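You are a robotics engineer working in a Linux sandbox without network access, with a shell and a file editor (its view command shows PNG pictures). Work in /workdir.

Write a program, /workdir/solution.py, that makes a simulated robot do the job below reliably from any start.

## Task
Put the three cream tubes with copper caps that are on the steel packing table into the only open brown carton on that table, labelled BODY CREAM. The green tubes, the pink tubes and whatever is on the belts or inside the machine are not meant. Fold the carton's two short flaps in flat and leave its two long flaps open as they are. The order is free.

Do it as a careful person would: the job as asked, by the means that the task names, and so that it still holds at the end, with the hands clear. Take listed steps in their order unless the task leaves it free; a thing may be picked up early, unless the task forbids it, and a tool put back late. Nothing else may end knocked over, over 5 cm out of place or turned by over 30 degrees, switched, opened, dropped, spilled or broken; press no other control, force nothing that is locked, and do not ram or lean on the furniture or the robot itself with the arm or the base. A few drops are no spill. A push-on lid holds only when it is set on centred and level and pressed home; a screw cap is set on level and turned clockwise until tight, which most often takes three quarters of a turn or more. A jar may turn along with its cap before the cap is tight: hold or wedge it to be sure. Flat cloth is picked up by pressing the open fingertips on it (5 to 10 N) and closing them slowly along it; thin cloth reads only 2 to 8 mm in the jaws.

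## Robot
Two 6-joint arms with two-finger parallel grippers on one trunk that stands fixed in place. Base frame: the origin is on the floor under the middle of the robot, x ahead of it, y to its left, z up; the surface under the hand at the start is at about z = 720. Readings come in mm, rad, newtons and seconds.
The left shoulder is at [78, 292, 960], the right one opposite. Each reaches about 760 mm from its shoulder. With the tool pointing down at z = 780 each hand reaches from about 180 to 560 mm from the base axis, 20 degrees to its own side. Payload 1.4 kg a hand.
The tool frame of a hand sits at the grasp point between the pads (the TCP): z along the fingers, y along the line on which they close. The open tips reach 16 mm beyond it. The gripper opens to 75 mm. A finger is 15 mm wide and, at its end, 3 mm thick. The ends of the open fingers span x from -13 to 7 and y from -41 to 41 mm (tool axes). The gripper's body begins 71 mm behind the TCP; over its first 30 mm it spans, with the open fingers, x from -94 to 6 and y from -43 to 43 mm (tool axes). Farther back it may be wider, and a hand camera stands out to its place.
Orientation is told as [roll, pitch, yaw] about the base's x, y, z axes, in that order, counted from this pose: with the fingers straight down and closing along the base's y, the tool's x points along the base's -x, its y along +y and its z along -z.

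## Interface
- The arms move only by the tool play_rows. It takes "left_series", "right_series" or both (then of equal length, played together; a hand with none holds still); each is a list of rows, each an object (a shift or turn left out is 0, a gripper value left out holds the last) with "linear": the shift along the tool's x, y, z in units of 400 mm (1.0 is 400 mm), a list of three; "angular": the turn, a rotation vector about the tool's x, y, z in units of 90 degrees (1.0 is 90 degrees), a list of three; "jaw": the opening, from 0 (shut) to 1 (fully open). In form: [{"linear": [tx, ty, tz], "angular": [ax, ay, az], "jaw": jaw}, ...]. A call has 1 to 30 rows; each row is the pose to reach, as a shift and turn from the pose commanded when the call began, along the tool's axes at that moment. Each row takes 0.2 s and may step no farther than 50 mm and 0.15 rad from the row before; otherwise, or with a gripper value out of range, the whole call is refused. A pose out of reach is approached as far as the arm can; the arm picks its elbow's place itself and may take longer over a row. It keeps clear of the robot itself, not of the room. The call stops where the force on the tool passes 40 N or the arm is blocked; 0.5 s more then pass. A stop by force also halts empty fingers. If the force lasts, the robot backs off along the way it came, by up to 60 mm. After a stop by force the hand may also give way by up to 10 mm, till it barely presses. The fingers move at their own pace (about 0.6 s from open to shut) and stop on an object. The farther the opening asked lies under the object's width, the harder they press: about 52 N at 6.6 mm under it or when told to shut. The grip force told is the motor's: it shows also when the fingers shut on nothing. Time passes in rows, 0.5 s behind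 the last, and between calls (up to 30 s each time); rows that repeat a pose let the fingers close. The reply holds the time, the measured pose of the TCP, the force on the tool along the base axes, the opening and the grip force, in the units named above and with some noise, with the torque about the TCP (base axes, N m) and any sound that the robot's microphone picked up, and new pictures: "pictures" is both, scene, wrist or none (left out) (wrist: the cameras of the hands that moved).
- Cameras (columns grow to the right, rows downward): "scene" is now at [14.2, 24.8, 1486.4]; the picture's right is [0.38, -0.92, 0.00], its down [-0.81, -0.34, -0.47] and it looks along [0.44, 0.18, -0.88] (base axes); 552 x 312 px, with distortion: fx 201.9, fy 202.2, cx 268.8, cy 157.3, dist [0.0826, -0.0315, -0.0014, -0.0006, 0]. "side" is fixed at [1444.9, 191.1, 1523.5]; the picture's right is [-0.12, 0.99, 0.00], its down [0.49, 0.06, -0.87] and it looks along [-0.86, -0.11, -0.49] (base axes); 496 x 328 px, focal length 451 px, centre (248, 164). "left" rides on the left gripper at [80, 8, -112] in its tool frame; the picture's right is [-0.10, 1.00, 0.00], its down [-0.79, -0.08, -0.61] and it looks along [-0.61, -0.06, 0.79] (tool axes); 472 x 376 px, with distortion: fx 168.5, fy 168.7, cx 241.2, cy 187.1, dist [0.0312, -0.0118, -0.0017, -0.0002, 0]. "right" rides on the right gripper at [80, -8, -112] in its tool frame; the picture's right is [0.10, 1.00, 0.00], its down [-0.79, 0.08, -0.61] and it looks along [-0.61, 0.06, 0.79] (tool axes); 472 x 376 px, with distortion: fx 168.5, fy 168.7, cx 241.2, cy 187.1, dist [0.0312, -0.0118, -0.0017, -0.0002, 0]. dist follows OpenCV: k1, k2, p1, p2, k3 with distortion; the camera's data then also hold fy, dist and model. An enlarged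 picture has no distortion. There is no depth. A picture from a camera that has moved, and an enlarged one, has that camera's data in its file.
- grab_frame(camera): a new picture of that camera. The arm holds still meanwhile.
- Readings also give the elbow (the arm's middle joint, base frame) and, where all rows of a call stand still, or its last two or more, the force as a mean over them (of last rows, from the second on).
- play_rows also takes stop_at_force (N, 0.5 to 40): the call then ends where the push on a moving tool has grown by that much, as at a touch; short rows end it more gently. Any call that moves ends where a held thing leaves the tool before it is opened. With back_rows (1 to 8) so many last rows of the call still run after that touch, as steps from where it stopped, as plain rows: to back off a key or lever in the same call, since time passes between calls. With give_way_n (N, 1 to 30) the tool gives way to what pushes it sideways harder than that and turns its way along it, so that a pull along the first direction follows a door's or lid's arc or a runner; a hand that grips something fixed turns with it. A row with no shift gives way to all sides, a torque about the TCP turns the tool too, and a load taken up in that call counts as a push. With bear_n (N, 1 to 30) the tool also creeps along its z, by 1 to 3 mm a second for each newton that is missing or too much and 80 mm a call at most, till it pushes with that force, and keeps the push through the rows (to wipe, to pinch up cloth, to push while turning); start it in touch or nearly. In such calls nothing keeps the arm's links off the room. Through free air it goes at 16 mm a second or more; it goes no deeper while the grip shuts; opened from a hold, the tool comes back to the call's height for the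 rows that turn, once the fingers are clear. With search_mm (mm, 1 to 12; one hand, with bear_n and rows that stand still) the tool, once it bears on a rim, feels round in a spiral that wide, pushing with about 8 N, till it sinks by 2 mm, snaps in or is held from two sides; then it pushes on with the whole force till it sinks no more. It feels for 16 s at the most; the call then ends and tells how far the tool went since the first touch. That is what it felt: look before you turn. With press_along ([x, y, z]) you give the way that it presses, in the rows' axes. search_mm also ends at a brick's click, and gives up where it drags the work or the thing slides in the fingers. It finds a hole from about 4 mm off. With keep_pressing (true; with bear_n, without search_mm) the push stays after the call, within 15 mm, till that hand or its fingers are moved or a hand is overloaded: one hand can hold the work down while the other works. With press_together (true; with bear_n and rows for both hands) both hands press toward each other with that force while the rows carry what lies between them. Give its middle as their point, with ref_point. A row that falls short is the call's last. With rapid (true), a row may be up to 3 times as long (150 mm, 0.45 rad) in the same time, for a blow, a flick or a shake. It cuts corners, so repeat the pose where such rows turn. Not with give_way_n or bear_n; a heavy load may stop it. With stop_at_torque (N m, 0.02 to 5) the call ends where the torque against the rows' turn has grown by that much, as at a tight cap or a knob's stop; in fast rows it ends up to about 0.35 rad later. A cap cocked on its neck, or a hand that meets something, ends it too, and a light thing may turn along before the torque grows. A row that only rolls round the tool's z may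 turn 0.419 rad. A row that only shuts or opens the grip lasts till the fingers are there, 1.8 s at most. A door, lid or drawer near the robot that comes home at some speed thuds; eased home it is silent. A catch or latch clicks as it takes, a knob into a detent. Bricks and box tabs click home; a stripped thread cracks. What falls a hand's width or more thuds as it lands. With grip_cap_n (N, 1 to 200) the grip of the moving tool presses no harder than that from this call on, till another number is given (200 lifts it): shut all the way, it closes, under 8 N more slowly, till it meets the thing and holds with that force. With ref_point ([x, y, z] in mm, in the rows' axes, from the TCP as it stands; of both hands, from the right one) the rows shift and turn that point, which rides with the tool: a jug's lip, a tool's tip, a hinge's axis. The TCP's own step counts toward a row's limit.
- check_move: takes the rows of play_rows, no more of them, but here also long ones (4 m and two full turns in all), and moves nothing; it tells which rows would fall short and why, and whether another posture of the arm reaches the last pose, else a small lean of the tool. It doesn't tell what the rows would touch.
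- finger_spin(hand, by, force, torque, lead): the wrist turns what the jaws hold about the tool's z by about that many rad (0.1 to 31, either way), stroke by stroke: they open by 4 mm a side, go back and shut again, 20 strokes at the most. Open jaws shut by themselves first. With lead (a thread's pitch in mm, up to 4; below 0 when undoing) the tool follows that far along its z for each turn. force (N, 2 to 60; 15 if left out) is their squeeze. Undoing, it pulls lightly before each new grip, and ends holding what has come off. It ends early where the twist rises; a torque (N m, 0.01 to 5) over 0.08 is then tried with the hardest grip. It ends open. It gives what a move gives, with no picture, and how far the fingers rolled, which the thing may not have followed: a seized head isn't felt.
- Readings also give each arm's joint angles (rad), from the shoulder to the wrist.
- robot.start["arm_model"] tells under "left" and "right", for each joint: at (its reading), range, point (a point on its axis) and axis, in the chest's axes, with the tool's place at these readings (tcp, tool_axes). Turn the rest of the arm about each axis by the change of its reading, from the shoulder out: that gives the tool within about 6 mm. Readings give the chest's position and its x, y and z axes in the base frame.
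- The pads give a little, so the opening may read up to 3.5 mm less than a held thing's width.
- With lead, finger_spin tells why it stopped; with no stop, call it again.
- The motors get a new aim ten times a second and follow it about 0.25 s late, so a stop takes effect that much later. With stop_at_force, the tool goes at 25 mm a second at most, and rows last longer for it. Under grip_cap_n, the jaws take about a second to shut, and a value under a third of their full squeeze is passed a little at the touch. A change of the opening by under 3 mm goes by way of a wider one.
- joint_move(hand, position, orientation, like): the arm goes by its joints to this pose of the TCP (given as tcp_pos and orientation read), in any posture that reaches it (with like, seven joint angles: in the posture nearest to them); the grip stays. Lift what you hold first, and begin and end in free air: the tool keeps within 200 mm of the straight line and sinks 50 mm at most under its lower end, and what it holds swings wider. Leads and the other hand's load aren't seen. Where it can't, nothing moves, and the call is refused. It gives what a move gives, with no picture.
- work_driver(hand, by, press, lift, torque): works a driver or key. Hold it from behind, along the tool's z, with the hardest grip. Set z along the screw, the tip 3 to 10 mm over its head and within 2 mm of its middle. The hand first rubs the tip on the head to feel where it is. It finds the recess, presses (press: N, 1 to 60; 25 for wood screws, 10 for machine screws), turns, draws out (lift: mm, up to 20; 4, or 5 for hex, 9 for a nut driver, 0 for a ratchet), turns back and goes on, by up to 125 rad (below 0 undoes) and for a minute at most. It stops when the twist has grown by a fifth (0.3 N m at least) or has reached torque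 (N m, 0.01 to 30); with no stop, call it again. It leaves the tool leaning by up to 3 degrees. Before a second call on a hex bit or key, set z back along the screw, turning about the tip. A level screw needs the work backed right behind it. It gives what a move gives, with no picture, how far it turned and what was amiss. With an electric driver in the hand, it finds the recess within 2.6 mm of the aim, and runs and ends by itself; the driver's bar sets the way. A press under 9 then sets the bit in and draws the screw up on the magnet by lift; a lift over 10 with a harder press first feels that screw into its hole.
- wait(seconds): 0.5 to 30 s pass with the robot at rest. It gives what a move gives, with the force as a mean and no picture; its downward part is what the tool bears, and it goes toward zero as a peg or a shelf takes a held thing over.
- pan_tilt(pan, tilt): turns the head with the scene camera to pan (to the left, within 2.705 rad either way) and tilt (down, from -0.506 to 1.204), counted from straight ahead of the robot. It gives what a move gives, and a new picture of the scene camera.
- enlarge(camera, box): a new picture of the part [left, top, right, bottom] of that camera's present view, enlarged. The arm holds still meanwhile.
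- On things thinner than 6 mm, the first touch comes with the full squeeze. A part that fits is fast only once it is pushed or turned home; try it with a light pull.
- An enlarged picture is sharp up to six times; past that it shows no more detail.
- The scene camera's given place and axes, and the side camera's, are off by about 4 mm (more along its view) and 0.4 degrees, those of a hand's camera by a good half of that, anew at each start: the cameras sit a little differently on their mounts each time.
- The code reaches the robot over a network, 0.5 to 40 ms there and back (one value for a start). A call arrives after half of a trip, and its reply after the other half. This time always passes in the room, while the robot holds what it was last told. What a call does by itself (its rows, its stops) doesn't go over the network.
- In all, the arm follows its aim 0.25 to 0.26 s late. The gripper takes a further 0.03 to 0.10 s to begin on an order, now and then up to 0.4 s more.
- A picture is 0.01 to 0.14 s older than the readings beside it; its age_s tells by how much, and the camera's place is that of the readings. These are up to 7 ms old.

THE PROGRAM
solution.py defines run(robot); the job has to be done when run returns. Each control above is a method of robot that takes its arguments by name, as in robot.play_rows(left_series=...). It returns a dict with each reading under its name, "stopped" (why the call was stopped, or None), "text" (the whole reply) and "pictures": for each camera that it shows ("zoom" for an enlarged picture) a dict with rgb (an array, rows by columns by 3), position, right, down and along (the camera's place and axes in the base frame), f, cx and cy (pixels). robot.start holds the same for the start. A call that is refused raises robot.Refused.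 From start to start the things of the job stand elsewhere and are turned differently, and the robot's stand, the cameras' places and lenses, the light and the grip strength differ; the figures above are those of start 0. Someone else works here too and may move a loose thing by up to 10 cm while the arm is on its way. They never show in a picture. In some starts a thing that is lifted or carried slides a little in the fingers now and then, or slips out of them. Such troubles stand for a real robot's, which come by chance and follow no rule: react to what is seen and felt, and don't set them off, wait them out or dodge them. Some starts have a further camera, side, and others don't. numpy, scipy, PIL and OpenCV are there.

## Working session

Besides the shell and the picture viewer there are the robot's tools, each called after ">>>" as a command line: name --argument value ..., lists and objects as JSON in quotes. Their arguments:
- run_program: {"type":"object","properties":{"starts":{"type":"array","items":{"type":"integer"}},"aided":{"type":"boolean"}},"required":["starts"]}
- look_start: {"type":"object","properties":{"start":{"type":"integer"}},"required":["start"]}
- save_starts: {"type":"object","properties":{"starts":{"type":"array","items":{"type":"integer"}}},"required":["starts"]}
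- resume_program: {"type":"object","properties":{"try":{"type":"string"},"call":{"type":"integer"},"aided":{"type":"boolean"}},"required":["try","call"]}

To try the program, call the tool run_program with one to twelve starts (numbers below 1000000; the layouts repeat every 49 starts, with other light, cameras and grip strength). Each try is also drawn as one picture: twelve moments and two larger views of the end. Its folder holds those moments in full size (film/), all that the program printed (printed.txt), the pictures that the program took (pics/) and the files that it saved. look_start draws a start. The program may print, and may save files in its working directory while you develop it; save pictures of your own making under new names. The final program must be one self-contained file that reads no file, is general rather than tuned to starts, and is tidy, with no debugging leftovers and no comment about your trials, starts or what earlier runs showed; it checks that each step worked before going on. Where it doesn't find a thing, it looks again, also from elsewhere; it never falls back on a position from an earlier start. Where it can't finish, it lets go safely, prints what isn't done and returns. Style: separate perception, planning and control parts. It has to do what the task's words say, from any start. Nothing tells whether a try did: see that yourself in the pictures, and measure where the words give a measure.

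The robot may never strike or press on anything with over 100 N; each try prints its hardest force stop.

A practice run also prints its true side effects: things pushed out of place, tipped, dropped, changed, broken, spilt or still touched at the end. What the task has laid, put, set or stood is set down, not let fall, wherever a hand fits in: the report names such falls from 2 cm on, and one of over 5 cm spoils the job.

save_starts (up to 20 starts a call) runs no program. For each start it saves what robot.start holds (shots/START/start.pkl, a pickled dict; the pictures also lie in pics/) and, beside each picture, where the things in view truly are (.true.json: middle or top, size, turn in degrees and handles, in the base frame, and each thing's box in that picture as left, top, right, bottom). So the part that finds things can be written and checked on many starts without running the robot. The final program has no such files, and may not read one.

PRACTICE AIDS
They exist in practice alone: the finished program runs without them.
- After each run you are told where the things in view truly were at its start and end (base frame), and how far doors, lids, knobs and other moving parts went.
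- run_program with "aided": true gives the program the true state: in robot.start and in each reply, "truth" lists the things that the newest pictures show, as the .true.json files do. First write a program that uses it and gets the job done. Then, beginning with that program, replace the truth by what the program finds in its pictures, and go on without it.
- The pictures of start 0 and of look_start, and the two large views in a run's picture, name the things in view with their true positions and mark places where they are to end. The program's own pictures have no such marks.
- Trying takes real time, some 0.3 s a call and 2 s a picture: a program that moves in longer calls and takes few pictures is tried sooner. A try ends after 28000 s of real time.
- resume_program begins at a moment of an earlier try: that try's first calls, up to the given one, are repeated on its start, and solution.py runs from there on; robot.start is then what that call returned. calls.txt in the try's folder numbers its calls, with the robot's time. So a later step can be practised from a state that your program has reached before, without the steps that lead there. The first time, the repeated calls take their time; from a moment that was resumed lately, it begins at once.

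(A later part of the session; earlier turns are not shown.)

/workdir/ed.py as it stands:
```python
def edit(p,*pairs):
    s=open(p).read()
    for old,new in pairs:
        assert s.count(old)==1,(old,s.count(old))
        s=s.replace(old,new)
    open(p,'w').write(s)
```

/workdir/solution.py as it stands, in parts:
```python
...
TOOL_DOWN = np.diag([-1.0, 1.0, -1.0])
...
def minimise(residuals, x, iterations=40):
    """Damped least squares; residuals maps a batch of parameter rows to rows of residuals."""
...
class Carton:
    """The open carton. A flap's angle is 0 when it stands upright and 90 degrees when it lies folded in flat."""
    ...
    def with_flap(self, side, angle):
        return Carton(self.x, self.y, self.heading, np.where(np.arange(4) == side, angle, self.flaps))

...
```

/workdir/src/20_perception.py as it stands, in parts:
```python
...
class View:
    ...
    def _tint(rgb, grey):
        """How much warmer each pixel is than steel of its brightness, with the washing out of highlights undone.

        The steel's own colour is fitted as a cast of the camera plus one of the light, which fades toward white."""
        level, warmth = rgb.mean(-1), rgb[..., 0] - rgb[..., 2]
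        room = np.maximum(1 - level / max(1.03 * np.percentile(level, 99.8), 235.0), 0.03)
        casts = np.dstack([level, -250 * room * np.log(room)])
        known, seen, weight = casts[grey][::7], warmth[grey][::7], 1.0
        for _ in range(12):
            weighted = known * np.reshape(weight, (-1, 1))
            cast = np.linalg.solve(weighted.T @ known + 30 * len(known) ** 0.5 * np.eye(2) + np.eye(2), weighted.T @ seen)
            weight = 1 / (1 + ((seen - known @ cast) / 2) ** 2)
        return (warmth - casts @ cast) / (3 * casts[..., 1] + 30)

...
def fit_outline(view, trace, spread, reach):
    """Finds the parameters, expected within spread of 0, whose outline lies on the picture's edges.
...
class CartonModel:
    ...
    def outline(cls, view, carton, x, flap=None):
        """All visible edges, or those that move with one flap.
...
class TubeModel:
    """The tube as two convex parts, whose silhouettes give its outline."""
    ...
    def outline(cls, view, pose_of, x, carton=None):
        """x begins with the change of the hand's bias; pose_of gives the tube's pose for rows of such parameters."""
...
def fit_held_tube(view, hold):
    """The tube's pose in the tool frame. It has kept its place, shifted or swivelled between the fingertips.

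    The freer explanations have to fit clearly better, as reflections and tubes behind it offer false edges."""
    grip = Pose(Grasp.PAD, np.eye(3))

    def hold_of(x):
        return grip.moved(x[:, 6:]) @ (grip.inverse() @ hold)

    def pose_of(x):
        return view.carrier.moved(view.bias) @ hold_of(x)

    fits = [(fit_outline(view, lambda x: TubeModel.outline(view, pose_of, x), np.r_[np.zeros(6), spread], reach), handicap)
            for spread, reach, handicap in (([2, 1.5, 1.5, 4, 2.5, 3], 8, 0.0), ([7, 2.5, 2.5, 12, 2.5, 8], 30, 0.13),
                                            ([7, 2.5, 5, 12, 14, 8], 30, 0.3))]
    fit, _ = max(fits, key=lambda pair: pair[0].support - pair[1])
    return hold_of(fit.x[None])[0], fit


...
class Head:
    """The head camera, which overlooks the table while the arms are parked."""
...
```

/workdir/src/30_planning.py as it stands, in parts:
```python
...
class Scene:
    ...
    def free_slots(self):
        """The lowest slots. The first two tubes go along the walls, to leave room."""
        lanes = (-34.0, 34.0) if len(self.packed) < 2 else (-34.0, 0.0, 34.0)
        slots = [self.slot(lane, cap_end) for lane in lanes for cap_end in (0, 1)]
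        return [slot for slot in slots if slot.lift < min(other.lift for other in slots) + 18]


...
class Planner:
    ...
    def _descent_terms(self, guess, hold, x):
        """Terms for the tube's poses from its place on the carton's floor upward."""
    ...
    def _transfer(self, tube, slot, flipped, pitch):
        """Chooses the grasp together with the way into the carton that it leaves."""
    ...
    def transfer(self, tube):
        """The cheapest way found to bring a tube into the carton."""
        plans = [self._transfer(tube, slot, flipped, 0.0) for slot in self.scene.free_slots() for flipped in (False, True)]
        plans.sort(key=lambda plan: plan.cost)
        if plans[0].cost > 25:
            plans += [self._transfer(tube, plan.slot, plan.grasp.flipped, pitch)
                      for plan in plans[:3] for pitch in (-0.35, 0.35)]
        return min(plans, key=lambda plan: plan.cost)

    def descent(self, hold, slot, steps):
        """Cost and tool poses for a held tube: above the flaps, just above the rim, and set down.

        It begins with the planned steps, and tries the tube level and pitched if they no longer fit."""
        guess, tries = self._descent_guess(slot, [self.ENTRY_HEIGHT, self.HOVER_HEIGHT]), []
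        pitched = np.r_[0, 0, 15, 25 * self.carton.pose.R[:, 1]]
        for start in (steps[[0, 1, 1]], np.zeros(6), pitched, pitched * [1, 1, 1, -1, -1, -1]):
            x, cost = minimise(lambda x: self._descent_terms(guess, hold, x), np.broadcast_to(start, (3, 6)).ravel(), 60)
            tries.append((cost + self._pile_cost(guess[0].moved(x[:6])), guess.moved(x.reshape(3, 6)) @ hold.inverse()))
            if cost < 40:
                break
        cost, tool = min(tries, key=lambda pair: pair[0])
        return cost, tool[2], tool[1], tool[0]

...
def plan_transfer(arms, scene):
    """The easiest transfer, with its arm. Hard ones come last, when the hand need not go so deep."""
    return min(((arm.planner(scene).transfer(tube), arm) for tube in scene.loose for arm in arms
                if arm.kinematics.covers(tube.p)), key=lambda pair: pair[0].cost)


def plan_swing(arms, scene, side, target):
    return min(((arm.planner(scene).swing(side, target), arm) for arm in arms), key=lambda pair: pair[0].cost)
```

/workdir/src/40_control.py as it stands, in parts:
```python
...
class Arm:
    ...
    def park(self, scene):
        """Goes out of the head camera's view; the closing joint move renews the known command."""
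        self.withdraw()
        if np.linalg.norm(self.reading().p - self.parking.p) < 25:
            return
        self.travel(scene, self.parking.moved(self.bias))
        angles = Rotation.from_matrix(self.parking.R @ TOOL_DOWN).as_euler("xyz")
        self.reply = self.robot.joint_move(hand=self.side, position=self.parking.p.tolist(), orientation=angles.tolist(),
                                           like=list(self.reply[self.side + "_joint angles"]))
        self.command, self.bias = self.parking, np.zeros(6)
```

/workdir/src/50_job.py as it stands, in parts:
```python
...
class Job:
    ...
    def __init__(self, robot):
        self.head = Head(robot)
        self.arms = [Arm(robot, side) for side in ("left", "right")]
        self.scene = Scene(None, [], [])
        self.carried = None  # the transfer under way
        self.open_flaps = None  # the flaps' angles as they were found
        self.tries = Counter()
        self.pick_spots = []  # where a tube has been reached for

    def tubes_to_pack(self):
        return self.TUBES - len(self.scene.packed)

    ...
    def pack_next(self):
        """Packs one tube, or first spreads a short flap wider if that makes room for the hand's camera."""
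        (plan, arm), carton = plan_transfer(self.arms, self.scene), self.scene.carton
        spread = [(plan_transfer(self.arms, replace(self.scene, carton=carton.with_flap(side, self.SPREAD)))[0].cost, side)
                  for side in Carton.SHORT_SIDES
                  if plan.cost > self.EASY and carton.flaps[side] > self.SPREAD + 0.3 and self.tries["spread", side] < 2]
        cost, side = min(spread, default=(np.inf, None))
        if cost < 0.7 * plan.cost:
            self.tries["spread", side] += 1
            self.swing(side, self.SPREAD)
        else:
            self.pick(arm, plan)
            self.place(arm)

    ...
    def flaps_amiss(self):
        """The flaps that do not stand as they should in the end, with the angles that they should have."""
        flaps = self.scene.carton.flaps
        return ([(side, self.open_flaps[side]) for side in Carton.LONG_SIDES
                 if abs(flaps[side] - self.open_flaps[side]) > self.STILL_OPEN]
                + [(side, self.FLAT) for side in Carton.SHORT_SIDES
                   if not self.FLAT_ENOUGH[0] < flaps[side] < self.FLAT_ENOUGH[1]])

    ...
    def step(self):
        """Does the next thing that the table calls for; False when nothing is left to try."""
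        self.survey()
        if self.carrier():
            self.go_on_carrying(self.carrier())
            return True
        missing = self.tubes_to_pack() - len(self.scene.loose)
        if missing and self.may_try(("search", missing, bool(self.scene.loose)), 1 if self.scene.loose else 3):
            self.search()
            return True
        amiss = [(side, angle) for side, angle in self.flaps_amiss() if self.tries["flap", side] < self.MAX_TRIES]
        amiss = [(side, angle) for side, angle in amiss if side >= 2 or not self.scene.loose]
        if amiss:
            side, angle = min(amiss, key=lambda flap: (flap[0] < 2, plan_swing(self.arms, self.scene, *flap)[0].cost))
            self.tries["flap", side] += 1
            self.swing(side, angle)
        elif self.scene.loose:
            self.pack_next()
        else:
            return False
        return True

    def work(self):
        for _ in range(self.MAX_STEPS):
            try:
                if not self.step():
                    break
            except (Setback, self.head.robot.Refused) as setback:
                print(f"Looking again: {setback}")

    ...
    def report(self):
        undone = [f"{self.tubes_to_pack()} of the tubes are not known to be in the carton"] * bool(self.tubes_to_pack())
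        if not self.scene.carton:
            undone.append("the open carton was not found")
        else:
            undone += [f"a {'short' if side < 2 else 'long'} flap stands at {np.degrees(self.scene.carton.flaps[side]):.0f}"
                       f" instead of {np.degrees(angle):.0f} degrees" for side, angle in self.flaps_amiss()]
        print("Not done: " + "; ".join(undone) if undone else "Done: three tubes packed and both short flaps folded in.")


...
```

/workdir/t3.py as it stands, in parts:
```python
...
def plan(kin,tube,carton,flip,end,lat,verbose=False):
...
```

```bash
cd /workdir; python3 - <<'E'
from ed import edit
edit('src/20_perception.py',
("""        known, seen, weight = casts[grey][::7], warmth[grey][::7], 1.0
        for _ in range(12):
            weighted = known * np.reshape(weight, (-1, 1))
            cast = np.linalg.solve(weighted.T @ known + 30 * len(known) ** 0.5 * np.eye(2) + np.eye(2), weighted.T @ seen)
""","""        known, seen, weight = casts[grey][::7], warmth[grey][::7], 1.0
        damping = (30 * len(known) ** 0.5 + 1) * np.eye(2)
        for _ in range(12):
            weighted = known * np.reshape(weight, (-1, 1))
            cast = np.linalg.solve(weighted.T @ known + damping, weighted.T @ seen)
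"""),
("""    fits = [(fit_outline(view, lambda x: TubeModel.outline(view, pose_of, x), np.r_[np.zeros(6), spread], reach), handicap)
            for spread, reach, handicap in (([2, 1.5, 1.5, 4, 2.5, 3], 8, 0.0), ([7, 2.5, 2.5, 12, 2.5, 8], 30, 0.13),
                                            ([7, 2.5, 5, 12, 14, 8], 30, 0.3))]
""","""    def trace(x):
        return TubeModel.outline(view, pose_of, x)

    kept = [2, 1.5, 1.5, 4, 2.5, 3], 8, 0.0
    shifted = [7, 2.5, 2.5, 12, 2.5, 8], 30, 0.13
    swivelled = [7, 2.5, 5, 12, 14, 8], 30, 0.3
    fits = [(fit_outline(view, trace, np.r_[np.zeros(6), spread], reach), handicap)
            for spread, reach, handicap in (kept, shifted, swivelled)]
"""))
edit('src/30_planning.py',
("""        plans = [self._transfer(tube, slot, flipped, 0.0) for slot in self.scene.free_slots() for flipped in (False, True)]
""","""        plans = [self._transfer(tube, slot, flipped, 0.0)
                 for slot in self.scene.free_slots() for flipped in (False, True)]
"""),
("""            x, cost = minimise(lambda x: self._descent_terms(guess, hold, x), np.broadcast_to(start, (3, 6)).ravel(), 60)
""","""            start = np.broadcast_to(start, (3, 6)).ravel()
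            x, cost = minimise(lambda x: self._descent_terms(guess, hold, x), start, 60)
"""))
edit('src/40_control.py',
("""        angles = Rotation.from_matrix(self.parking.R @ TOOL_DOWN).as_euler("xyz")
        self.reply = self.robot.joint_move(hand=self.side, position=self.parking.p.tolist(), orientation=angles.tolist(),
""","""        angles = Rotation.from_matrix(self.parking.R @ TOOL_DOWN).as_euler("xyz").tolist()
        self.reply = self.robot.joint_move(hand=self.side, position=self.parking.p.tolist(), orientation=angles,
"""))
edit('src/50_job.py',
("""        (plan, arm), carton = plan_transfer(self.arms, self.scene), self.scene.carton
        spread = [(plan_transfer(self.arms, replace(self.scene, carton=carton.with_flap(side, self.SPREAD)))[0].cost, side)
                  for side in Carton.SHORT_SIDES
                  if plan.cost > self.EASY and carton.flaps[side] > self.SPREAD + 0.3 and self.tries["spread", side] < 2]
        cost, side = min(spread, default=(np.inf, None))
""","""        (plan, arm), carton = plan_transfer(self.arms, self.scene), self.scene.carton

        def cost_if_spread(side):
            return plan_transfer(self.arms, replace(self.scene, carton=carton.with_flap(side, self.SPREAD)))[0].cost

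        sides = [side for side in Carton.SHORT_SIDES
                 if carton.flaps[side] > self.SPREAD + 0.3 and self.tries["spread", side] < 2 and plan.cost > self.EASY]
        cost, side = min(((cost_if_spread(side), side) for side in sides), default=(np.inf, None))
"""),
("""        amiss = [(side, angle) for side, angle in self.flaps_amiss() if self.tries["flap", side] < self.MAX_TRIES]
        amiss = [(side, angle) for side, angle in amiss if side >= 2 or not self.scene.loose]
        if amiss:
            side, angle = min(amiss, key=lambda flap: (flap[0] < 2, plan_swing(self.arms, self.scene, *flap)[0].cost))
""","""        amiss = [(side, angle) for side, angle in self.flaps_amiss() if self.tries["flap", side] < self.MAX_TRIES]
        nudged = [(side, angle) for side, angle in amiss if side in Carton.LONG_SIDES]
        due = nudged if nudged or self.scene.loose else amiss
        if due:
            side, angle = min(due, key=lambda flap: plan_swing(self.arms, self.scene, *flap)[0].cost)
"""),
("""        self.head = Head(robot)
""","""        self.robot, self.head = robot, Head(robot)
"""),
("""            except (Setback, self.head.robot.Refused) as setback:
                print(f"Looking""","""            except (Setback, self.robot.Refused) as setback:
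                print(f"Looking"""),
("""            except (Setback, self.head.robot.Refused) as setback:
                print(f"The {arm""","""            except (Setback, self.robot.Refused) as setback:
                print(f"The {arm"""),
("""        undone = [f"{self.tubes_to_pack()} of the tubes are not known to be in the carton"] * bool(self.tubes_to_pack())
        if not self.scene.carton:
            undone.append("the open carton was not found")
        else:
            undone += [f"a {'short' if side < 2 else 'long'} flap stands at {np.degrees(self.scene.carton.flaps[side]):.0f}"
                       f" instead of {np.degrees(angle):.0f} degrees" for side, angle in self.flaps_amiss()]
        print("Not done: " + "; ".join(undone) if undone else "Done: three tubes packed and both short flaps folded in.")
""","""        undone, carton = [], self.scene.carton
        if not carton:
            undone.append("the open carton was not found")
        if self.tubes_to_pack():
            undone.append(f"{self.tubes_to_pack()} of the tubes not known to be in the carton")
        for side, _ in self.flaps_amiss() if carton else ():
            fault = "a short flap is not flat" if side in Carton.SHORT_SIDES else "a long flap is not as it was"
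            undone.append(f"{fault} ({np.degrees(carton.flaps[side]):.0f} degrees from upright)")
        print("Not done: " + "; ".join(undone) if undone else "Done: three tubes packed, both short flaps folded in.")
"""))
E
python3 build.py final; awk 'length>120{print FILENAME": "FNR}' solution.py; python3 -c "import solution"; python3 build.py dev_log.py
```

```text
(no output)
```

>>> run_program --starts '[294,295,296,297,298,299,300,301,302,303,304,305]'

```text
start 294: the program ran to its end; ended at 351 s after 173 calls; force stops 0; side effects: none; picture: runs/027_start294/film.png
truly, at the start (base frame, mm): body cream tube middle [430.0, 354.0, 730.0], turned 0.0 degrees; cardboard carton middle [506.0, 96.0, 777.0], turned 175.0 degrees; body cream tube middle [370.0, -207.0, 730.0], turned 0.0 degrees; body cream tube middle [510.0, -206.0, 730.0], turned 0.0 degrees; left carton flap middle [618.0, 87.0, 859.0], turned to -35.0 degrees (shut 90.0, open 0.0); right carton flap middle [394.0, 105.0, 859.0], turned to -35.0 degrees (shut 90.0, open 0.0); front carton flap middle [513.0, 184.0, 862.0], turned to -35.0 degrees (shut 90.0, open 0.0); back carton flap middle [499.0, 7.0, 862.0], turned to -35.0 degrees (shut 90.0, open 0.0); tube cap middle [430.0, 275.0, 740.0], turned 0.0 degrees; tube cap middle [370.0, -286.0, 740.0], turned 0.0 degrees; tube cap middle [510.0, -285.0, 740.0], turned 0.0 degrees
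truly, at the end (base frame, mm): body cream tube middle [515.0, 57.0, 736.0], turned -95.0 degrees; cardboard carton middle [506.0, 96.0, 777.0], turned 176.0 degrees; body cream tube middle [506.0, 90.0, 746.0], turned 92.0 degrees; body cream tube middle [512.0, 134.0, 736.0], turned -94.0 degrees; left carton flap middle [566.0, 91.0, 831.0], turned to 90.3 degrees (shut 90.0, open 0.0); right carton flap middle [446.0, 101.0, 832.0], turned to 88.6 degrees (shut 90.0, open 0.0); lot card middle [335.0, -610.0, 721.0], turned -90.0 degrees; tube cap middle [338.0, 677.0, 740.0], turned 178.0 degrees; rubber stamp middle [470.0, -580.0, 759.0], turned -85.0 degrees; foot balm tube middle [340.0, 756.0, 730.0], turned 178.0 degrees; ink pad middle [460.0, -695.0, 728.0], turned -90.0 degrees; foot balm tube middle [410.0, 754.0, 730.0], turned -6.0 degrees
truly, parts that move: left carton flap turns from 90 (shut) to 0 (open) degrees: -35 at the start, -35 to 90.3 on the way, 90.3 at the end; right carton flap turns from 90 (shut) to 0 (open) degrees: -35 at the start, -79.7 to 88.7 on the way, 88.6 at the end; front carton flap turns from 90 (shut) to 0 (open) degrees: -35 at the start, -35 to -34.9 on the way, -34.9 at the end; back carton flap turns from 90 (shut) to 0 (open) degrees: -35 at the start, -35 to -34.9 on the way, -34.9 at the end; carton belt button slides from 0 (shut) to 4 (open) mm: -0 at the start, -0 to -0 on the way, -0 at the end; tray belt button slides from 0 (shut) to 4 (open) mm: -0 at the start, -0 to -0 on the way, -0 at the end; belt speed switch turns from -40 (shut) to 40 (open) degrees: -40 at the start, -40 to -40 on the way, -40 at the end; tube belt button slides from 0 (shut) to 4 (open) mm: -0 at the start, -0 to -0 on the way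, -0 at the end
Looking again: the tube slipped out of the left hand
Done: three tubes packed, both short flaps folded in.

start 295: the program ran to its end; ended at 311 s after 181 calls; force stops 0; side effects: none; picture: runs/027_start295/film.png
truly, at the start (base frame, mm): body cream tube middle [430.0, 354.0, 730.0], turned 0.0 degrees; cardboard carton middle [457.0, 103.0, 777.0], turned -75.0 degrees; body cream tube middle [370.0, -207.0, 730.0], turned 0.0 degrees; body cream tube middle [510.0, -206.0, 730.0], turned 0.0 degrees; left carton flap middle [427.0, 212.0, 859.0], turned to -35.0 degrees (shut 90.0, open 0.0); right carton flap middle [487.0, -6.0, 859.0], turned to -35.0 degrees (shut 90.0, open 0.0); front carton flap middle [372.0, 79.0, 862.0], turned to -35.0 degrees (shut 90.0, open 0.0); tube cap middle [338.0, 677.0, 740.0], turned 178.0 degrees; tube cap middle [370.0, -286.0, 740.0], turned 0.0 degrees; back carton flap middle [543.0, 127.0, 862.0], turned to -35.0 degrees (shut 90.0, open 0.0); foot balm tube middle [340.0, 756.0, 730.0], turned 178.0 degrees; tube cap middle [430.0, 275.0, 740.0], turned 0.0 degrees; tube cap middle [510.0, -285.0, 740.0], turned 0.0 degrees; foot balm tube middle [410.0, 754.0, 730.0], turned -6.0 degrees; tube cap middle [538.0, 679.0, 755.0], turned 90.0 degrees
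truly, at the end (base frame, mm): body cream tube middle [437.0, 90.0, 736.0], turned -169.0 degrees; cardboard carton middle [457.0, 103.0, 777.0], turned -75.0 degrees; body cream tube middle [488.0, 103.0, 736.0], turned -162.0 degrees; body cream tube middle [459.0, 109.0, 761.0], turned 18.0 degrees; left carton flap middle [441.0, 161.0, 832.0], turned to 88.5 degrees (shut 90.0, open 0.0); right carton flap middle [473.0, 45.0, 829.0], turned to 93.7 degrees (shut 90.0, open 0.0); lot card middle [335.0, -610.0, 721.0], turned -90.0 degrees; tube cap middle [338.0, 677.0, 740.0], turned 178.0 degrees; rubber stamp middle [470.0, -580.0, 759.0], turned -85.0 degrees; foot balm tube middle [340.0, 756.0, 730.0], turned 178.0 degrees; ink pad middle [460.0, -695.0, 728.0], turned -90.0 degrees; foot balm tube middle [410.0, 754.0, 730.0], turned -6.0 degrees
truly, parts that move: left carton flap turns from 90 (shut) to 0 (open) degrees: -35 at the start, -78.7 to 88.5 on the way, 88.5 at the end; right carton flap turns from 90 (shut) to 0 (open) degrees: -35 at the start, -36.7 to 93.9 on the way, 93.7 at the end; front carton flap turns from 90 (shut) to 0 (open) degrees: -35 at the start, -35 to -26.7 on the way, -26.7 at the end; back carton flap turns from 90 (shut) to 0 (open) degrees: -35 at the start, -35 to -34.9 on the way, -34.9 at the end; carton belt button slides from 0 (shut) to 4 (open) mm: -0 at the start, -0 to -0 on the way, -0 at the end; tray belt button slides from 0 (shut) to 4 (open) mm: -0 at the start, -0 to -0 on the way, -0 at the end; belt speed switch turns from -40 (shut) to 40 (open) degrees: -40 at the start, -40 to -40 on the way, -40 at the end; tube belt button slides from 0 (shut) to 4 (open) mm: -0 at the start, -0 to -0 on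 the way, -0 at the end
Done: three tubes packed, both short flaps folded in.

start 296: the program ran to its end; ended at 298 s after 160 calls; force stops 0; side effects: none; picture: runs/027_start296/film.png
truly, at the start (base frame, mm): body cream tube middle [430.0, 404.0, 730.0], turned 0.0 degrees; cardboard carton middle [413.0, 114.0, 777.0], turned -159.0 degrees; body cream tube middle [370.0, -157.0, 730.0], turned 0.0 degrees; body cream tube middle [510.0, -156.0, 730.0], turned 0.0 degrees; left carton flap middle [518.0, 154.0, 859.0], turned to -35.0 degrees (shut 90.0, open 0.0); right carton flap middle [308.0, 74.0, 859.0], turned to -35.0 degrees (shut 90.0, open 0.0); front carton flap middle [382.0, 197.0, 862.0], turned to -35.0 degrees (shut 90.0, open 0.0); back carton flap middle [445.0, 31.0, 862.0], turned to -35.0 degrees (shut 90.0, open 0.0); tube cap middle [370.0, -236.0, 740.0], turned 0.0 degrees; tube cap middle [430.0, 325.0, 740.0], turned 0.0 degrees; tube cap middle [510.0, -235.0, 740.0], turned 0.0 degrees
truly, at the end (base frame, mm): body cream tube middle [420.0, 88.0, 736.0], turned 114.0 degrees; cardboard carton middle [412.0, 115.0, 777.0], turned -159.0 degrees; body cream tube middle [414.0, 144.0, 736.0], turned -66.0 degrees; body cream tube middle [415.0, 103.0, 758.0], turned -48.0 degrees; left carton flap middle [469.0, 136.0, 831.0], turned to 90.4 degrees (shut 90.0, open 0.0); right carton flap middle [356.0, 94.0, 832.0], turned to 88.4 degrees (shut 90.0, open 0.0); lot card middle [335.0, -560.0, 721.0], turned -90.0 degrees; tube cap middle [338.0, 727.0, 740.0], turned 178.0 degrees; rubber stamp middle [470.0, -530.0, 759.0], turned -85.0 degrees; ink pad middle [460.0, -645.0, 728.0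], turned -90.0 degrees; front carton flap middle [381.0, 198.0, 862.0], turned to -34.9 degrees (shut 90.0, open 0.0); foot balm tube middle [340.0, 806.0, 730.0], turned 178.0 degrees
truly, parts that move: left carton flap turns from 90 (shut) to 0 (open) degrees: -35 at the start, -35 to 90.6 on the way, 90.4 at the end; right carton flap turns from 90 (shut) to 0 (open) degrees: -35 at the start, -74.7 to 88.4 on the way, 88.4 at the end; front carton flap turns from 90 (shut) to 0 (open) degrees: -35 at the start, -35 to -34.9 on the way, -34.9 at the end; back carton flap turns from 90 (shut) to 0 (open) degrees: -35 at the start, -35 to -34.9 on the way, -34.9 at the end; carton belt button slides from 0 (shut) to 4 (open) mm: -0 at the start, -0 to -0 on the way, -0 at the end; tray belt button slides from 0 (shut) to 4 (open) mm: -0 at the start, -0 to -0 on the way, -0 at the end; belt speed switch turns from -40 (shut) to 40 (open) degrees: -40 at the start, -40 to -40 on the way, -40 at the end; tube belt button slides from 0 (shut) to 4 (open) mm: -0 at the start, -0 to -0 on the way, -0 at the end
Done: three tubes packed, both short flaps folded in.

start 297: the program ran to its end; ended at 250 s after 152 calls; force stops 0; side effects: none; picture: runs/027_start297/film.png
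truly, at the start (base frame, mm): body cream tube middle [430.0, 354.0, 730.0], turned 0.0 degrees; cardboard carton middle [367.0, 122.0, 777.0], turned -23.0 degrees; body cream tube middle [370.0, -207.0, 730.0], turned 0.0 degrees; body cream tube middle [510.0, -206.0, 730.0], turned 0.0 degrees; left carton flap middle [264.0, 167.0, 859.0], turned to -35.0 degrees (shut 90.0, open 0.0); right carton flap middle [471.0, 77.0, 859.0], turned to -35.0 degrees (shut 90.0, open 0.0); back carton flap middle [402.0, 203.0, 862.0], turned to -35.0 degrees (shut 90.0, open 0.0); front carton flap middle [332.0, 40.0, 862.0], turned to -35.0 degrees (shut 90.0, open 0.0); tube cap middle [430.0, 275.0, 740.0], turned 0.0 degrees; tube cap middle [370.0, -286.0, 740.0], turned 0.0 degrees; tube cap middle [510.0, -285.0, 740.0], turned 0.0 degrees
truly, at the end (base frame, mm): body cream tube middle [375.0, 119.0, 762.0], turned -113.0 degrees; cardboard carton middle [367.0, 122.0, 777.0], turned -23.0 degrees; body cream tube middle [356.0, 117.0, 736.0], turned 68.0 degrees; body cream tube middle [396.0, 159.0, 736.0], turned -117.0 degrees; left carton flap middle [312.0, 146.0, 833.0], turned to 87.5 degrees (shut 90.0, open 0.0); right carton flap middle [422.0, 98.0, 830.0], turned to 92.2 degrees (shut 90.0, open 0.0); lot card middle [335.0, -610.0, 721.0], turned -90.0 degrees; tube cap middle [338.0, 677.0, 740.0], turned 178.0 degrees; foot balm tube middle [340.0, 756.0, 730.0], turned 178.0 degrees; rubber stamp middle [470.0, -580.0, 759.0], turned -85.0 degrees; ink pad middle [460.0, -695.0, 728.0], turned -90.0 degrees; back carton flap middle [402.0, 204.0, 862.0], turned to -34.9 degrees (shut 90.0, open 0.0); foot balm tube middle [410.0, 754.0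, 730.0], turned -6.0 degrees
truly, parts that move: left carton flap turns from 90 (shut) to 0 (open) degrees: -35 at the start, -35 to 87.6 on the way, 87.5 at the end; right carton flap turns from 90 (shut) to 0 (open) degrees: -35 at the start, -35 to 92.2 on the way, 92.2 at the end; back carton flap turns from 90 (shut) to 0 (open) degrees: -35 at the start, -35 to -34.9 on the way, -34.9 at the end; front carton flap turns from 90 (shut) to 0 (open) degrees: -35 at the start, -35 to -34.9 on the way, -34.9 at the end; carton belt button slides from 0 (shut) to 4 (open) mm: -0 at the start, -0 to -0 on the way, -0 at the end; tray belt button slides from 0 (shut) to 4 (open) mm: -0 at the start, -0 to -0 on the way, -0 at the end; belt speed switch turns from -40 (shut) to 40 (open) degrees: -40 at the start, -40 to -40 on the way, -40 at the end; tube belt button slides from 0 (shut) to 4 (open) mm: -0 at the start, -0 to -0 on the way, -0 at the end
Looking again: the carton may have been moved
Done: three tubes packed, both short flaps folded in.

start 298: the program ran to its end; ended at 305 s after 157 calls; force stops 0; side effects: none; picture: runs/027_start298/film.png
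truly, at the start (base frame, mm): body cream tube middle [430.0, 304.0, 730.0], turned 0.0 degrees; cardboard carton middle [423.0, 54.0, 777.0], turned -134.0 degrees; body cream tube middle [370.0, -257.0, 730.0], turned 0.0 degrees; body cream tube middle [510.0, -256.0, 730.0], turned 0.0 degrees; left carton flap middle [501.0, 135.0, 859.0], turned to -35.0 degrees (shut 90.0, open 0.0); right carton flap middle [345.0, -27.0, 859.0], turned to -35.0 degrees (shut 90.0, open 0.0); front carton flap middle [359.0, 115.0, 862.0], turned to -35.0 degrees (shut 90.0, open 0.0); back carton flap middle [487.0, -8.0, 862.0], turned to -35.0 degrees (shut 90.0, open 0.0); tube cap middle [430.0, 225.0, 740.0], turned 0.0 degrees; tube cap middle [370.0, -336.0, 740.0], turned 0.0 degrees
truly, at the end (base frame, mm): body cream tube middle [441.0, 30.0, 736.0], turned 140.0 degrees; cardboard carton middle [423.0, 54.0, 777.0], turned -134.0 degrees; body cream tube middle [422.0, 55.0, 749.0], turned -52.0 degrees; body cream tube middle [400.0, 93.0, 736.0], turned -46.0 degrees; left carton flap middle [465.0, 97.0, 831.0], turned to 91.1 degrees (shut 90.0, open 0.0); right carton flap middle [382.0, 11.0, 832.0], turned to 88.5 degrees (shut 90.0, open 0.0); tube cap middle [338.0, 627.0, 740.0], turned 178.0 degrees; lot card middle [335.0, -660.0, 721.0], turned -90.0 degrees; foot balm tube middle [340.0, 706.0, 730.0], turned 178.0 degrees; rubber stamp middle [470.0, -630.0, 759.0], turned -85.0 degrees; foot balm tube middle [410.0, 704.0, 730.0], turned -6.0 degrees; tube cap middle [418.0, 783.0, 740.0], turned -6.0 degrees; ink pad middle [460.0, -745.0, 728.0], turned -90.0 degrees; tube cap middle [538.0, 629.0, 755.0], turned 90.0 degrees
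truly, parts that move: left carton flap turns from 90 (shut) to 0 (open) degrees: -35 at the start, -35 to 91.3 on the way, 91.1 at the end; right carton flap turns from 90 (shut) to 0 (open) degrees: -35 at the start, -79.6 to 88.5 on the way, 88.5 at the end; front carton flap turns from 90 (shut) to 0 (open) degrees: -35 at the start, -35 to -34.9 on the way, -34.9 at the end; back carton flap turns from 90 (shut) to 0 (open) degrees: -35 at the start, -35 to -34.9 on the way, -34.9 at the end; carton belt button slides from 0 (shut) to 4 (open) mm: -0 at the start, -0 to -0 on the way, -0 at the end; tray belt button slides from 0 (shut) to 4 (open) mm: -0 at the start, -0 to -0 on the way, -0 at the end; belt speed switch turns from -40 (shut) to 40 (open) degrees: -40 at the start, -40 to -40 on the way, -40 at the end
Done: three tubes packed, both short flaps folded in.

start 299: the program ran to its end; ended at 374 s after 189 calls; force stops 0; side effects: none; picture: runs/027_start299/film.png
truly, at the start (base frame, mm): body cream tube middle [480.0, 354.0, 730.0], turned 0.0 degrees; cardboard carton middle [524.0, 27.0, 777.0], turned -84.0 degrees; body cream tube middle [420.0, -207.0, 730.0], turned 0.0 degrees; body cream tube middle [560.0, -206.0, 730.0], turned 0.0 degrees; left carton flap middle [512.0, 139.0, 859.0], turned to -35.0 degrees (shut 90.0, open 0.0); right carton flap middle [536.0, -85.0, 859.0], turned to -35.0 degrees (shut 90.0, open 0.0); front carton flap middle [436.0, 17.0, 862.0], turned to -35.0 degrees (shut 90.0, open 0.0); tube cap middle [420.0, -286.0, 740.0], turned 0.0 degrees; back carton flap middle [612.0, 37.0, 862.0], turned to -35.0 degrees (shut 90.0, open 0.0); tube cap middle [480.0,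 275.0, 740.0], turned 0.0 degrees
truly, at the end (base frame, mm): body cream tube middle [499.0, 33.0, 736.0], turned 13.0 degrees; cardboard carton middle [526.0, 28.0, 777.0], turned -82.0 degrees; body cream tube middle [560.0, 14.0, 755.0], turned -172.0 degrees; body cream tube middle [548.0, 24.0, 736.0], turned -170.0 degrees; left carton flap middle [517.0, 87.0, 832.0], turned to 88.4 degrees (shut 90.0, open 0.0); right carton flap middle [534.0, -32.0, 832.0], turned to 89.0 degrees (shut 90.0, open 0.0); lot card middle [385.0, -610.0, 721.0], turned -90.0 degrees; tube cap middle [388.0, 677.0, 740.0], turned 178.0 degrees; foot balm tube middle [390.0, 756.0, 730.0], turned 178.0 degrees; rubber stamp middle [520.0, -580.0, 759.0], turned -85.0 degrees; ink pad middle [510.0, -695.0, 728.0], turned -90.0 degrees
truly, parts that move: left carton flap turns from 90 (shut) to 0 (open) degrees: -35 at the start, -35 to 88.6 on the way, 88.4 at the end; right carton flap turns from 90 (shut) to 0 (open) degrees: -35 at the start, -35 to 89 on the way, 89 at the end; front carton flap turns from 90 (shut) to 0 (open) degrees: -35 at the start, -35 to -34.9 on the way, -34.9 at the end; back carton flap turns from 90 (shut) to 0 (open) degrees: -35 at the start, -35 to -34.9 on the way, -34.9 at the end; carton belt button slides from 0 (shut) to 4 (open) mm: -0 at the start, -0 to -0 on the way, -0 at the end; tray belt button slides from 0 (shut) to 4 (open) mm: -0 at the start, -0 to -0 on the way, -0 at the end; belt speed switch turns from -40 (shut) to 40 (open) degrees: -40 at the start, -40 to -40 on the way, -40 at the end
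Looking again: the carton is not where it was
Looking again: the carton is not where it was
Looking again: the carton is not where it was
Looking again: the carton is not where it was
Not done: a long flap is not as it was (-91 degrees from upright)

start 300: the program ran to its end; ended at 285 s after 159 calls; force stops 0; side effects: none; picture: runs/027_start300/film.png
truly, at the start (base frame, mm): body cream tube middle [580.0, 304.0, 730.0], turned 0.0 degrees; cardboard carton middle [531.0, -6.0, 777.0], turned 7.0 degrees; body cream tube middle [520.0, -257.0, 730.0], turned 0.0 degrees; body cream tube middle [660.0, -256.0, 730.0], turned 0.0 degrees; left carton flap middle [419.0, -19.0, 859.0], turned to -35.0 degrees (shut 90.0, open 0.0); right carton flap middle [643.0, 7.0, 859.0], turned to -35.0 degrees (shut 90.0, open 0.0); front carton flap middle [541.0, -94.0, 862.0], turned to -35.0 degrees (shut 90.0, open 0.0); back carton flap middle [521.0, 82.0, 862.0], turned to -35.0 degrees (shut 90.0, open 0.0); tube cap middle [488.0, 627.0, 740.0], turned 178.0 degrees; tube cap middle [520.0, -336.0, 740.0], turned 0.0 degrees; foot balm tube middle [490.0, 706.0, 730.0], turned 178.0 degrees
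truly, at the end (base frame, mm): body cream tube middle [545.0, -37.0, 736.0], turned -79.0 degrees; cardboard carton middle [531.0, -6.0, 777.0], turned 7.0 degrees; body cream tube middle [533.0, 29.0, 736.0], turned -80.0 degrees; body cream tube middle [538.0, 4.0, 754.0], turned -77.0 degrees; left carton flap middle [471.0, -13.0, 829.0], turned to 93.9 degrees (shut 90.0, open 0.0); right carton flap middle [590.0, 1.0, 833.0], turned to 87.2 degrees (shut 90.0, open 0.0); tube cap middle [488.0, 627.0, 740.0], turned 178.0 degrees; lot card middle [485.0, -660.0, 721.0], turned -90.0 degrees; foot balm tube middle [490.0, 706.0, 730.0], turned 178.0 degrees
truly, parts that move: left carton flap turns from 90 (shut) to 0 (open) degrees: -35 at the start, -79.8 to 94 on the way, 93.9 at the end; right carton flap turns from 90 (shut) to 0 (open) degrees: -35 at the start, -35 to 87.2 on the way, 87.2 at the end; front carton flap turns from 90 (shut) to 0 (open) degrees: -35 at the start, -35 to -34.9 on the way, -34.9 at the end; back carton flap turns from 90 (shut) to 0 (open) degrees: -35 at the start, -35 to -34.9 on the way, -34.9 at the end; carton belt button slides from 0 (shut) to 4 (open) mm: -0 at the start, -0 to -0 on the way, -0 at the end; tray belt button slides from 0 (shut) to 4 (open) mm: -0 at the start, -0 to -0 on the way, -0 at the end; belt speed switch turns from -40 (shut) to 40 (open) degrees: -40 at the start, -40 to -40 on the way, -40 at the end; tube belt button slides from 0 (shut) to 4 (open) mm: -0 at the start, -0 to -0 on the way, -0 at the end
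Done: three tubes packed, both short flaps folded in.

start 301: the program ran to its end; ended at 301 s after 165 calls; force stops 0; side effects: none; picture: runs/027_start301/film.png
truly, at the start (base frame, mm): body cream tube middle [480.0, 304.0, 730.0], turned 0.0 degrees; cardboard carton middle [538.0, 25.0, 777.0], turned 66.0 degrees; body cream tube middle [420.0, -257.0, 730.0], turned 0.0 degrees; body cream tube middle [560.0, -256.0, 730.0], turned 0.0 degrees; left carton flap middle [492.0, -78.0, 859.0], turned to -35.0 degrees (shut 90.0, open 0.0); right carton flap middle [584.0, 128.0, 859.0], turned to -35.0 degrees (shut 90.0, open 0.0); back carton flap middle [457.0, 61.0, 862.0], turned to -35.0 degrees (shut 90.0, open 0.0); tube cap middle [388.0, 627.0, 740.0], turned 178.0 degrees; tube cap middle [420.0, -336.0, 740.0], turned 0.0 degrees; foot balm tube middle [390.0, 706.0, 730.0], turned 178.0 degrees; front carton flap middle [619.0, -11.0, 862.0], turned to -35.0 degrees (shut 90.0, open 0.0); tube cap middle [560.0, -335.0, 740.0], turned 0.0 degrees; tube cap middle [480.0, 225.0, 740.0], turned 0.0 degrees; foot balm tube middle [460.0, 704.0, 730.0], turned -6.0 degrees
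truly, at the end (base frame, mm): body cream tube middle [573.0, 19.0, 736.0], turned -22.0 degrees; cardboard carton middle [539.0, 25.0, 777.0], turned 67.0 degrees; body cream tube middle [528.0, 31.0, 736.0], turned -15.0 degrees; body cream tube middle [553.0, 37.0, 755.0], turned -26.0 degrees; left carton flap middle [516.0, -31.0, 832.0], turned to 89.7 degrees (shut 90.0, open 0.0); right carton flap middle [563.0, 80.0, 832.0], turned to 89.8 degrees (shut 90.0, open 0.0); tube cap middle [388.0, 627.0, 740.0], turned 178.0 degrees; lot card middle [385.0, -660.0, 721.0], turned -90.0 degrees; foot balm tube middle [390.0, 706.0, 730.0], turned 178.0 degrees; foot balm tube middle [460.0, 704.0, 730.0], turned -6.0 degrees; rubber stamp middle [520.0, -630.0, 759.0], turned -85.0 degrees
truly, parts that move: left carton flap turns from 90 (shut) to 0 (open) degrees: -35 at the start, -79 to 89.7 on the way, 89.7 at the end; right carton flap turns from 90 (shut) to 0 (open) degrees: -35 at the start, -35 to 90 on the way, 89.8 at the end; back carton flap turns from 90 (shut) to 0 (open) degrees: -35 at the start, -35 to -34.8 on the way, -34.8 at the end; front carton flap turns from 90 (shut) to 0 (open) degrees: -35 at the start, -35 to -34.9 on the way, -34.9 at the end; carton belt button slides from 0 (shut) to 4 (open) mm: -0 at the start, -0 to -0 on the way, -0 at the end; tray belt button slides from 0 (shut) to 4 (open) mm: -0 at the start, -0 to -0 on the way, -0 at the end; belt speed switch turns from -40 (shut) to 40 (open) degrees: -40 at the start, -40 to -40 on the way, -40 at the end; front carton flap turns from 90 (shut) to 0 (open) degrees: -34.9 at the start, -34.9 to -34.9 on the way, -34.9 at the end
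Looking again: the carton may have been moved
Done: three tubes packed, both short flaps folded in.

start 302: the program ran to its end; ended at 349 s after 170 calls; force stops 0; side effects: none; picture: runs/027_start302/film.png
truly, at the start (base frame, mm): body cream tube middle [380.0, 304.0, 730.0], turned 0.0 degrees; cardboard carton middle [428.0, 108.0, 777.0], turned 167.0 degrees; body cream tube middle [320.0, -256.0, 730.0], turned 0.0 degrees; body cream tube middle [460.0, -256.0, 730.0], turned 0.0 degrees; left carton flap middle [538.0, 83.0, 859.0], turned to -35.0 degrees (shut 90.0, open 0.0); right carton flap middle [318.0, 133.0, 859.0], turned to -35.0 degrees (shut 90.0, open 0.0); tube cap middle [460.0, -335.0, 740.0], turned 0.0 degrees; tube cap middle [320.0, -336.0, 740.0], turned 0.0 degrees; front carton flap middle [447.0, 195.0, 862.0], turned to -35.0 degrees (shut 90.0, open 0.0); back carton flap middle [409.0, 21.0, 862.0], turned to -35.0 degrees (shut 90.0, open 0.0); tube cap middle [380.0, 225.0, 740.0], turned 0.0 degrees; carton belt button middle [580.0, -545.0, 791.0], slid to -0.0 (shut 0.0, open 4.0); rubber stamp middle [420.0, -630.0, 759.0], turned -85.0 degrees; tray belt button middle [580.0, -605.0, 791.0], slid to -0.0 (shut 0.0, open 4.0); belt speed switch middle [661.0, -575.0, 800.0], turned to -40.0 degrees (shut -40.0, open 40.0); lot card middle [285.0, -660.0, 721.0], turned -90.0 degrees
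truly, at the end (base frame, mm): body cream tube middle [412.0, 120.0, 756.0], turned 107.0 degrees; cardboard carton middle [424.0, 109.0, 777.0], turned 167.0 degrees; body cream tube middle [423.0, 147.0, 736.0], turned 75.0 degrees; body cream tube middle [413.0, 92.0, 736.0], turned 77.0 degrees; left carton flap middle [483.0, 96.0, 833.0], turned to 87.2 degrees (shut 90.0, open 0.0); right carton flap middle [366.0, 123.0, 833.0], turned to 87.5 degrees (shut 90.0, open 0.0); tube cap middle [287.0, 627.0, 740.0], turned 178.0 degrees; lot card middle [285.0, -660.0, 721.0], turned -90.0 degrees; foot balm tube middle [290.0, 706.0, 730.0], turned 178.0 degrees; rubber stamp middle [420.0, -630.0, 759.0], turned -85.0 degrees; foot balm tube middle [359.0, 704.0, 730.0], turned -6.0 degrees; tube cap middle [488.0, 629.0, 755.0], turned 90.0 degrees; ink pad middle [410.0, -745.0, 728.0], turned -90.0 degrees; tube cap middle [368.0, 783.0, 740.0], turned -6.0 degrees; front carton flap middle [445.0, 197.0, 862.0], turned to -37.5 degrees (shut 90.0, open 0.0); carton belt button middle [580.0, -545.0, 791.0], slid to -0.0 (shut 0.0, open 4.0)
truly, parts that move: left carton flap turns from 90 (shut) to 0 (open) degrees: -35 at the start, -73.2 to 87.2 on the way, 87.2 at the end; right carton flap turns from 90 (shut) to 0 (open) degrees: -35 at the start, -35 to 87.7 on the way, 87.5 at the end; front carton flap turns from 90 (shut) to 0 (open) degrees: -35 at the start, -37.6 to -35 on the way, -37.5 at the end; back carton flap turns from 90 (shut) to 0 (open) degrees: -35 at the start, -35 to -34.9 on the way, -34.9 at the end; carton belt button slides from 0 (shut) to 4 (open) mm: -0 at the start, -0 to -0 on the way, -0 at the end; tray belt button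 slides from 0 (shut) to 4 (open) mm: -0 at the start, -0 to -0 on the way, -0 at the end; belt speed switch turns from -40 (shut) to 40 (open) degrees: -40 at the start, -40 to -40 on the way, -40 at the end; front carton flap turns from 90 (shut) to 0 (open) degrees: -35 at the start, -37.5 to -35 on the way, -37.5 at the end
Looking again: the tube slipped out of the right hand
Looking again: the right arm stopped: stopped in row 1 (right hand): the held thing left the tool; the commanded pose is now the measured one
Done: three tubes packed, both short flaps folded in.

start 303: the program ran to its end; ended at 299 s after 154 calls; force stops 0; side effects: none; picture: runs/027_start303/film.png
truly, at the start (base frame, mm): body cream tube middle [430.0, 354.0, 730.0], turned 0.0 degrees; cardboard carton middle [460.0, 109.0, 777.0], turned -88.0 degrees; body cream tube middle [370.0, -207.0, 730.0], turned 0.0 degrees; body cream tube middle [510.0, -206.0, 730.0], turned 0.0 degrees; left carton flap middle [457.0, 222.0, 859.0], turned to -35.0 degrees (shut 90.0, open 0.0); right carton flap middle [464.0, -4.0, 859.0], turned to -35.0 degrees (shut 90.0, open 0.0); front carton flap middle [371.0, 106.0, 862.0], turned to -35.0 degrees (shut 90.0, open 0.0); back carton flap middle [549.0, 112.0, 862.0], turned to -35.0 degrees (shut 90.0, open 0.0); tube cap middle [430.0, 275.0, 740.0], turned 0.0 degrees; tube cap middle [370.0, -286.0, 740.0], turned 0.0 degrees; tube cap middle [510.0, -285.0, 740.0], turned 0.0 degrees
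truly, at the end (base frame, mm): body cream tube middle [488.0, 115.0, 736.0], turned 3.0 degrees; cardboard carton middle [458.0, 109.0, 777.0], turned -88.0 degrees; body cream tube middle [438.0, 112.0, 736.0], turned 9.0 degrees; body cream tube middle [455.0, 125.0, 755.0], turned 5.0 degrees; left carton flap middle [456.0, 169.0, 832.0], turned to 89.5 degrees (shut 90.0, open 0.0); right carton flap middle [459.0, 49.0, 832.0], turned to 89.8 degrees (shut 90.0, open 0.0); lot card middle [335.0, -610.0, 721.0], turned -90.0 degrees; tube cap middle [338.0, 677.0, 740.0], turned 178.0 degrees; rubber stamp middle [470.0, -580.0, 759.0], turned -85.0 degrees; foot balm tube middle [340.0, 756.0, 730.0], turned 178.0 degrees; ink pad middle [460.0, -695.0, 728.0], turned -90.0 degrees; foot balm tube middle [410.0, 754.0, 730.0], turned -6.0 degrees
truly, parts that move: left carton flap turns from 90 (shut) to 0 (open) degrees: -35 at the start, -35 to 89.7 on the way, 89.5 at the end; right carton flap turns from 90 (shut) to 0 (open) degrees: -35 at the start, -79.3 to 89.8 on the way, 89.8 at the end; front carton flap turns from 90 (shut) to 0 (open) degrees: -35 at the start, -35 to -34.9 on the way, -34.9 at the end; back carton flap turns from 90 (shut) to 0 (open) degrees: -35 at the start, -35 to -34.9 on the way, -34.9 at the end; carton belt button slides from 0 (shut) to 4 (open) mm: -0 at the start, -0 to -0 on the way, -0 at the end; tray belt button slides from 0 (shut) to 4 (open) mm: -0 at the start, -0 to -0 on the way, -0 at the end; belt speed switch turns from -40 (shut) to 40 (open) degrees: -40 at the start, -40 to -40 on the way, -40 at the end; tube belt button slides from 0 (shut) to 4 (open) mm: -0 at the start, -0 to -0 on the way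, -0 at the end
Done: three tubes packed, both short flaps folded in.

start 304: the simulator could not run this start; take another

start 305: the program ran to its end; ended at 299 s after 160 calls; force stops 0; side effects: none; picture: runs/027_start305/film.png
truly, at the start (base frame, mm): body cream tube middle [380.0, 304.0, 730.0], turned 0.0 degrees; cardboard carton middle [474.0, 62.0, 777.0], turned 143.0 degrees; body cream tube middle [320.0, -256.0, 730.0], turned 0.0 degrees; body cream tube middle [460.0, -256.0, 730.0], turned 0.0 degrees; left carton flap middle [564.0, -5.0, 859.0], turned to -35.0 degrees (shut 90.0, open 0.0); right carton flap middle [384.0, 129.0, 859.0], turned to -35.0 degrees (shut 90.0, open 0.0); back carton flap middle [421.0, -9.0, 862.0], turned to -35.0 degrees (shut 90.0, open 0.0); front carton flap middle [527.0, 133.0, 862.0], turned to -35.0 degrees (shut 90.0, open 0.0); tube cap middle [380.0, 225.0, 740.0], turned 0.0 degrees; tube cap middle [320.0, -336.0, 740.0], turned 0.0 degrees; tube cap middle [460.0, -335.0, 740.0], turned 0.0 degrees
truly, at the end (base frame, mm): body cream tube middle [465.0, 34.0, 736.0], turned -119.0 degrees; cardboard carton middle [476.0, 64.0, 777.0], turned 144.0 degrees; body cream tube middle [475.0, 78.0, 754.0], turned 45.0 degrees; body cream tube middle [491.0, 97.0, 736.0], turned 54.0 degrees; left carton flap middle [524.0, 29.0, 832.0], turned to 89.9 degrees (shut 90.0, open 0.0); right carton flap middle [427.0, 99.0, 832.0], turned to 88.7 degrees (shut 90.0, open 0.0); tube cap middle [288.0, 627.0, 740.0], turned 178.0 degrees; lot card middle [285.0, -660.0, 721.0], turned -90.0 degrees; foot balm tube middle [290.0, 706.0, 730.0], turned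 178.0 degrees; rubber stamp middle [420.0, -630.0, 759.0], turned -85.0 degrees; foot balm tube middle [360.0, 704.0, 730.0], turned -6.0 degrees; tube cap middle [488.0, 629.0, 755.0], turned 90.0 degrees; ink pad middle [410.0, -745.0, 728.0], turned -90.0 degrees; tube cap middle [368.0, 783.0, 740.0], turned -6.0 degrees; carton belt button middle [580.0, -545.0, 791.0], slid to -0.0 (shut 0.0, open 4.0); tube cap middle [489.0, 730.0, 755.0], turned 90.0 degrees
truly, parts that move: left carton flap turns from 90 (shut) to 0 (open) degrees: -35 at the start, -35 to 90.1 on the way, 89.9 at the end; right carton flap turns from 90 (shut) to 0 (open) degrees: -35 at the start, -78.7 to 88.7 on the way, 88.7 at the end; back carton flap turns from 90 (shut) to 0 (open) degrees: -35 at the start, -35 to -34.9 on the way, -34.9 at the end; front carton flap turns from 90 (shut) to 0 (open) degrees: -35 at the start, -35 to -34.9 on the way, -34.9 at the end; carton belt button slides from 0 (shut) to 4 (open) mm: -0 at the start, -0 to -0 on the way, -0 at the end; tray belt button slides from 0 (shut) to 4 (open) mm: -0 at the start, -0 to -0 on the way, -0 at the end; belt speed switch turns from -40 (shut) to 40 (open) degrees: -40 at the start, -40 to -40 on the way, -40 at the end; front carton flap turns from 90 (shut) to 0 (open) degrees: -35 at the start, -35 to -35 on the way, -35 at the end
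Done: three tubes packed, both short flaps folded in.
```

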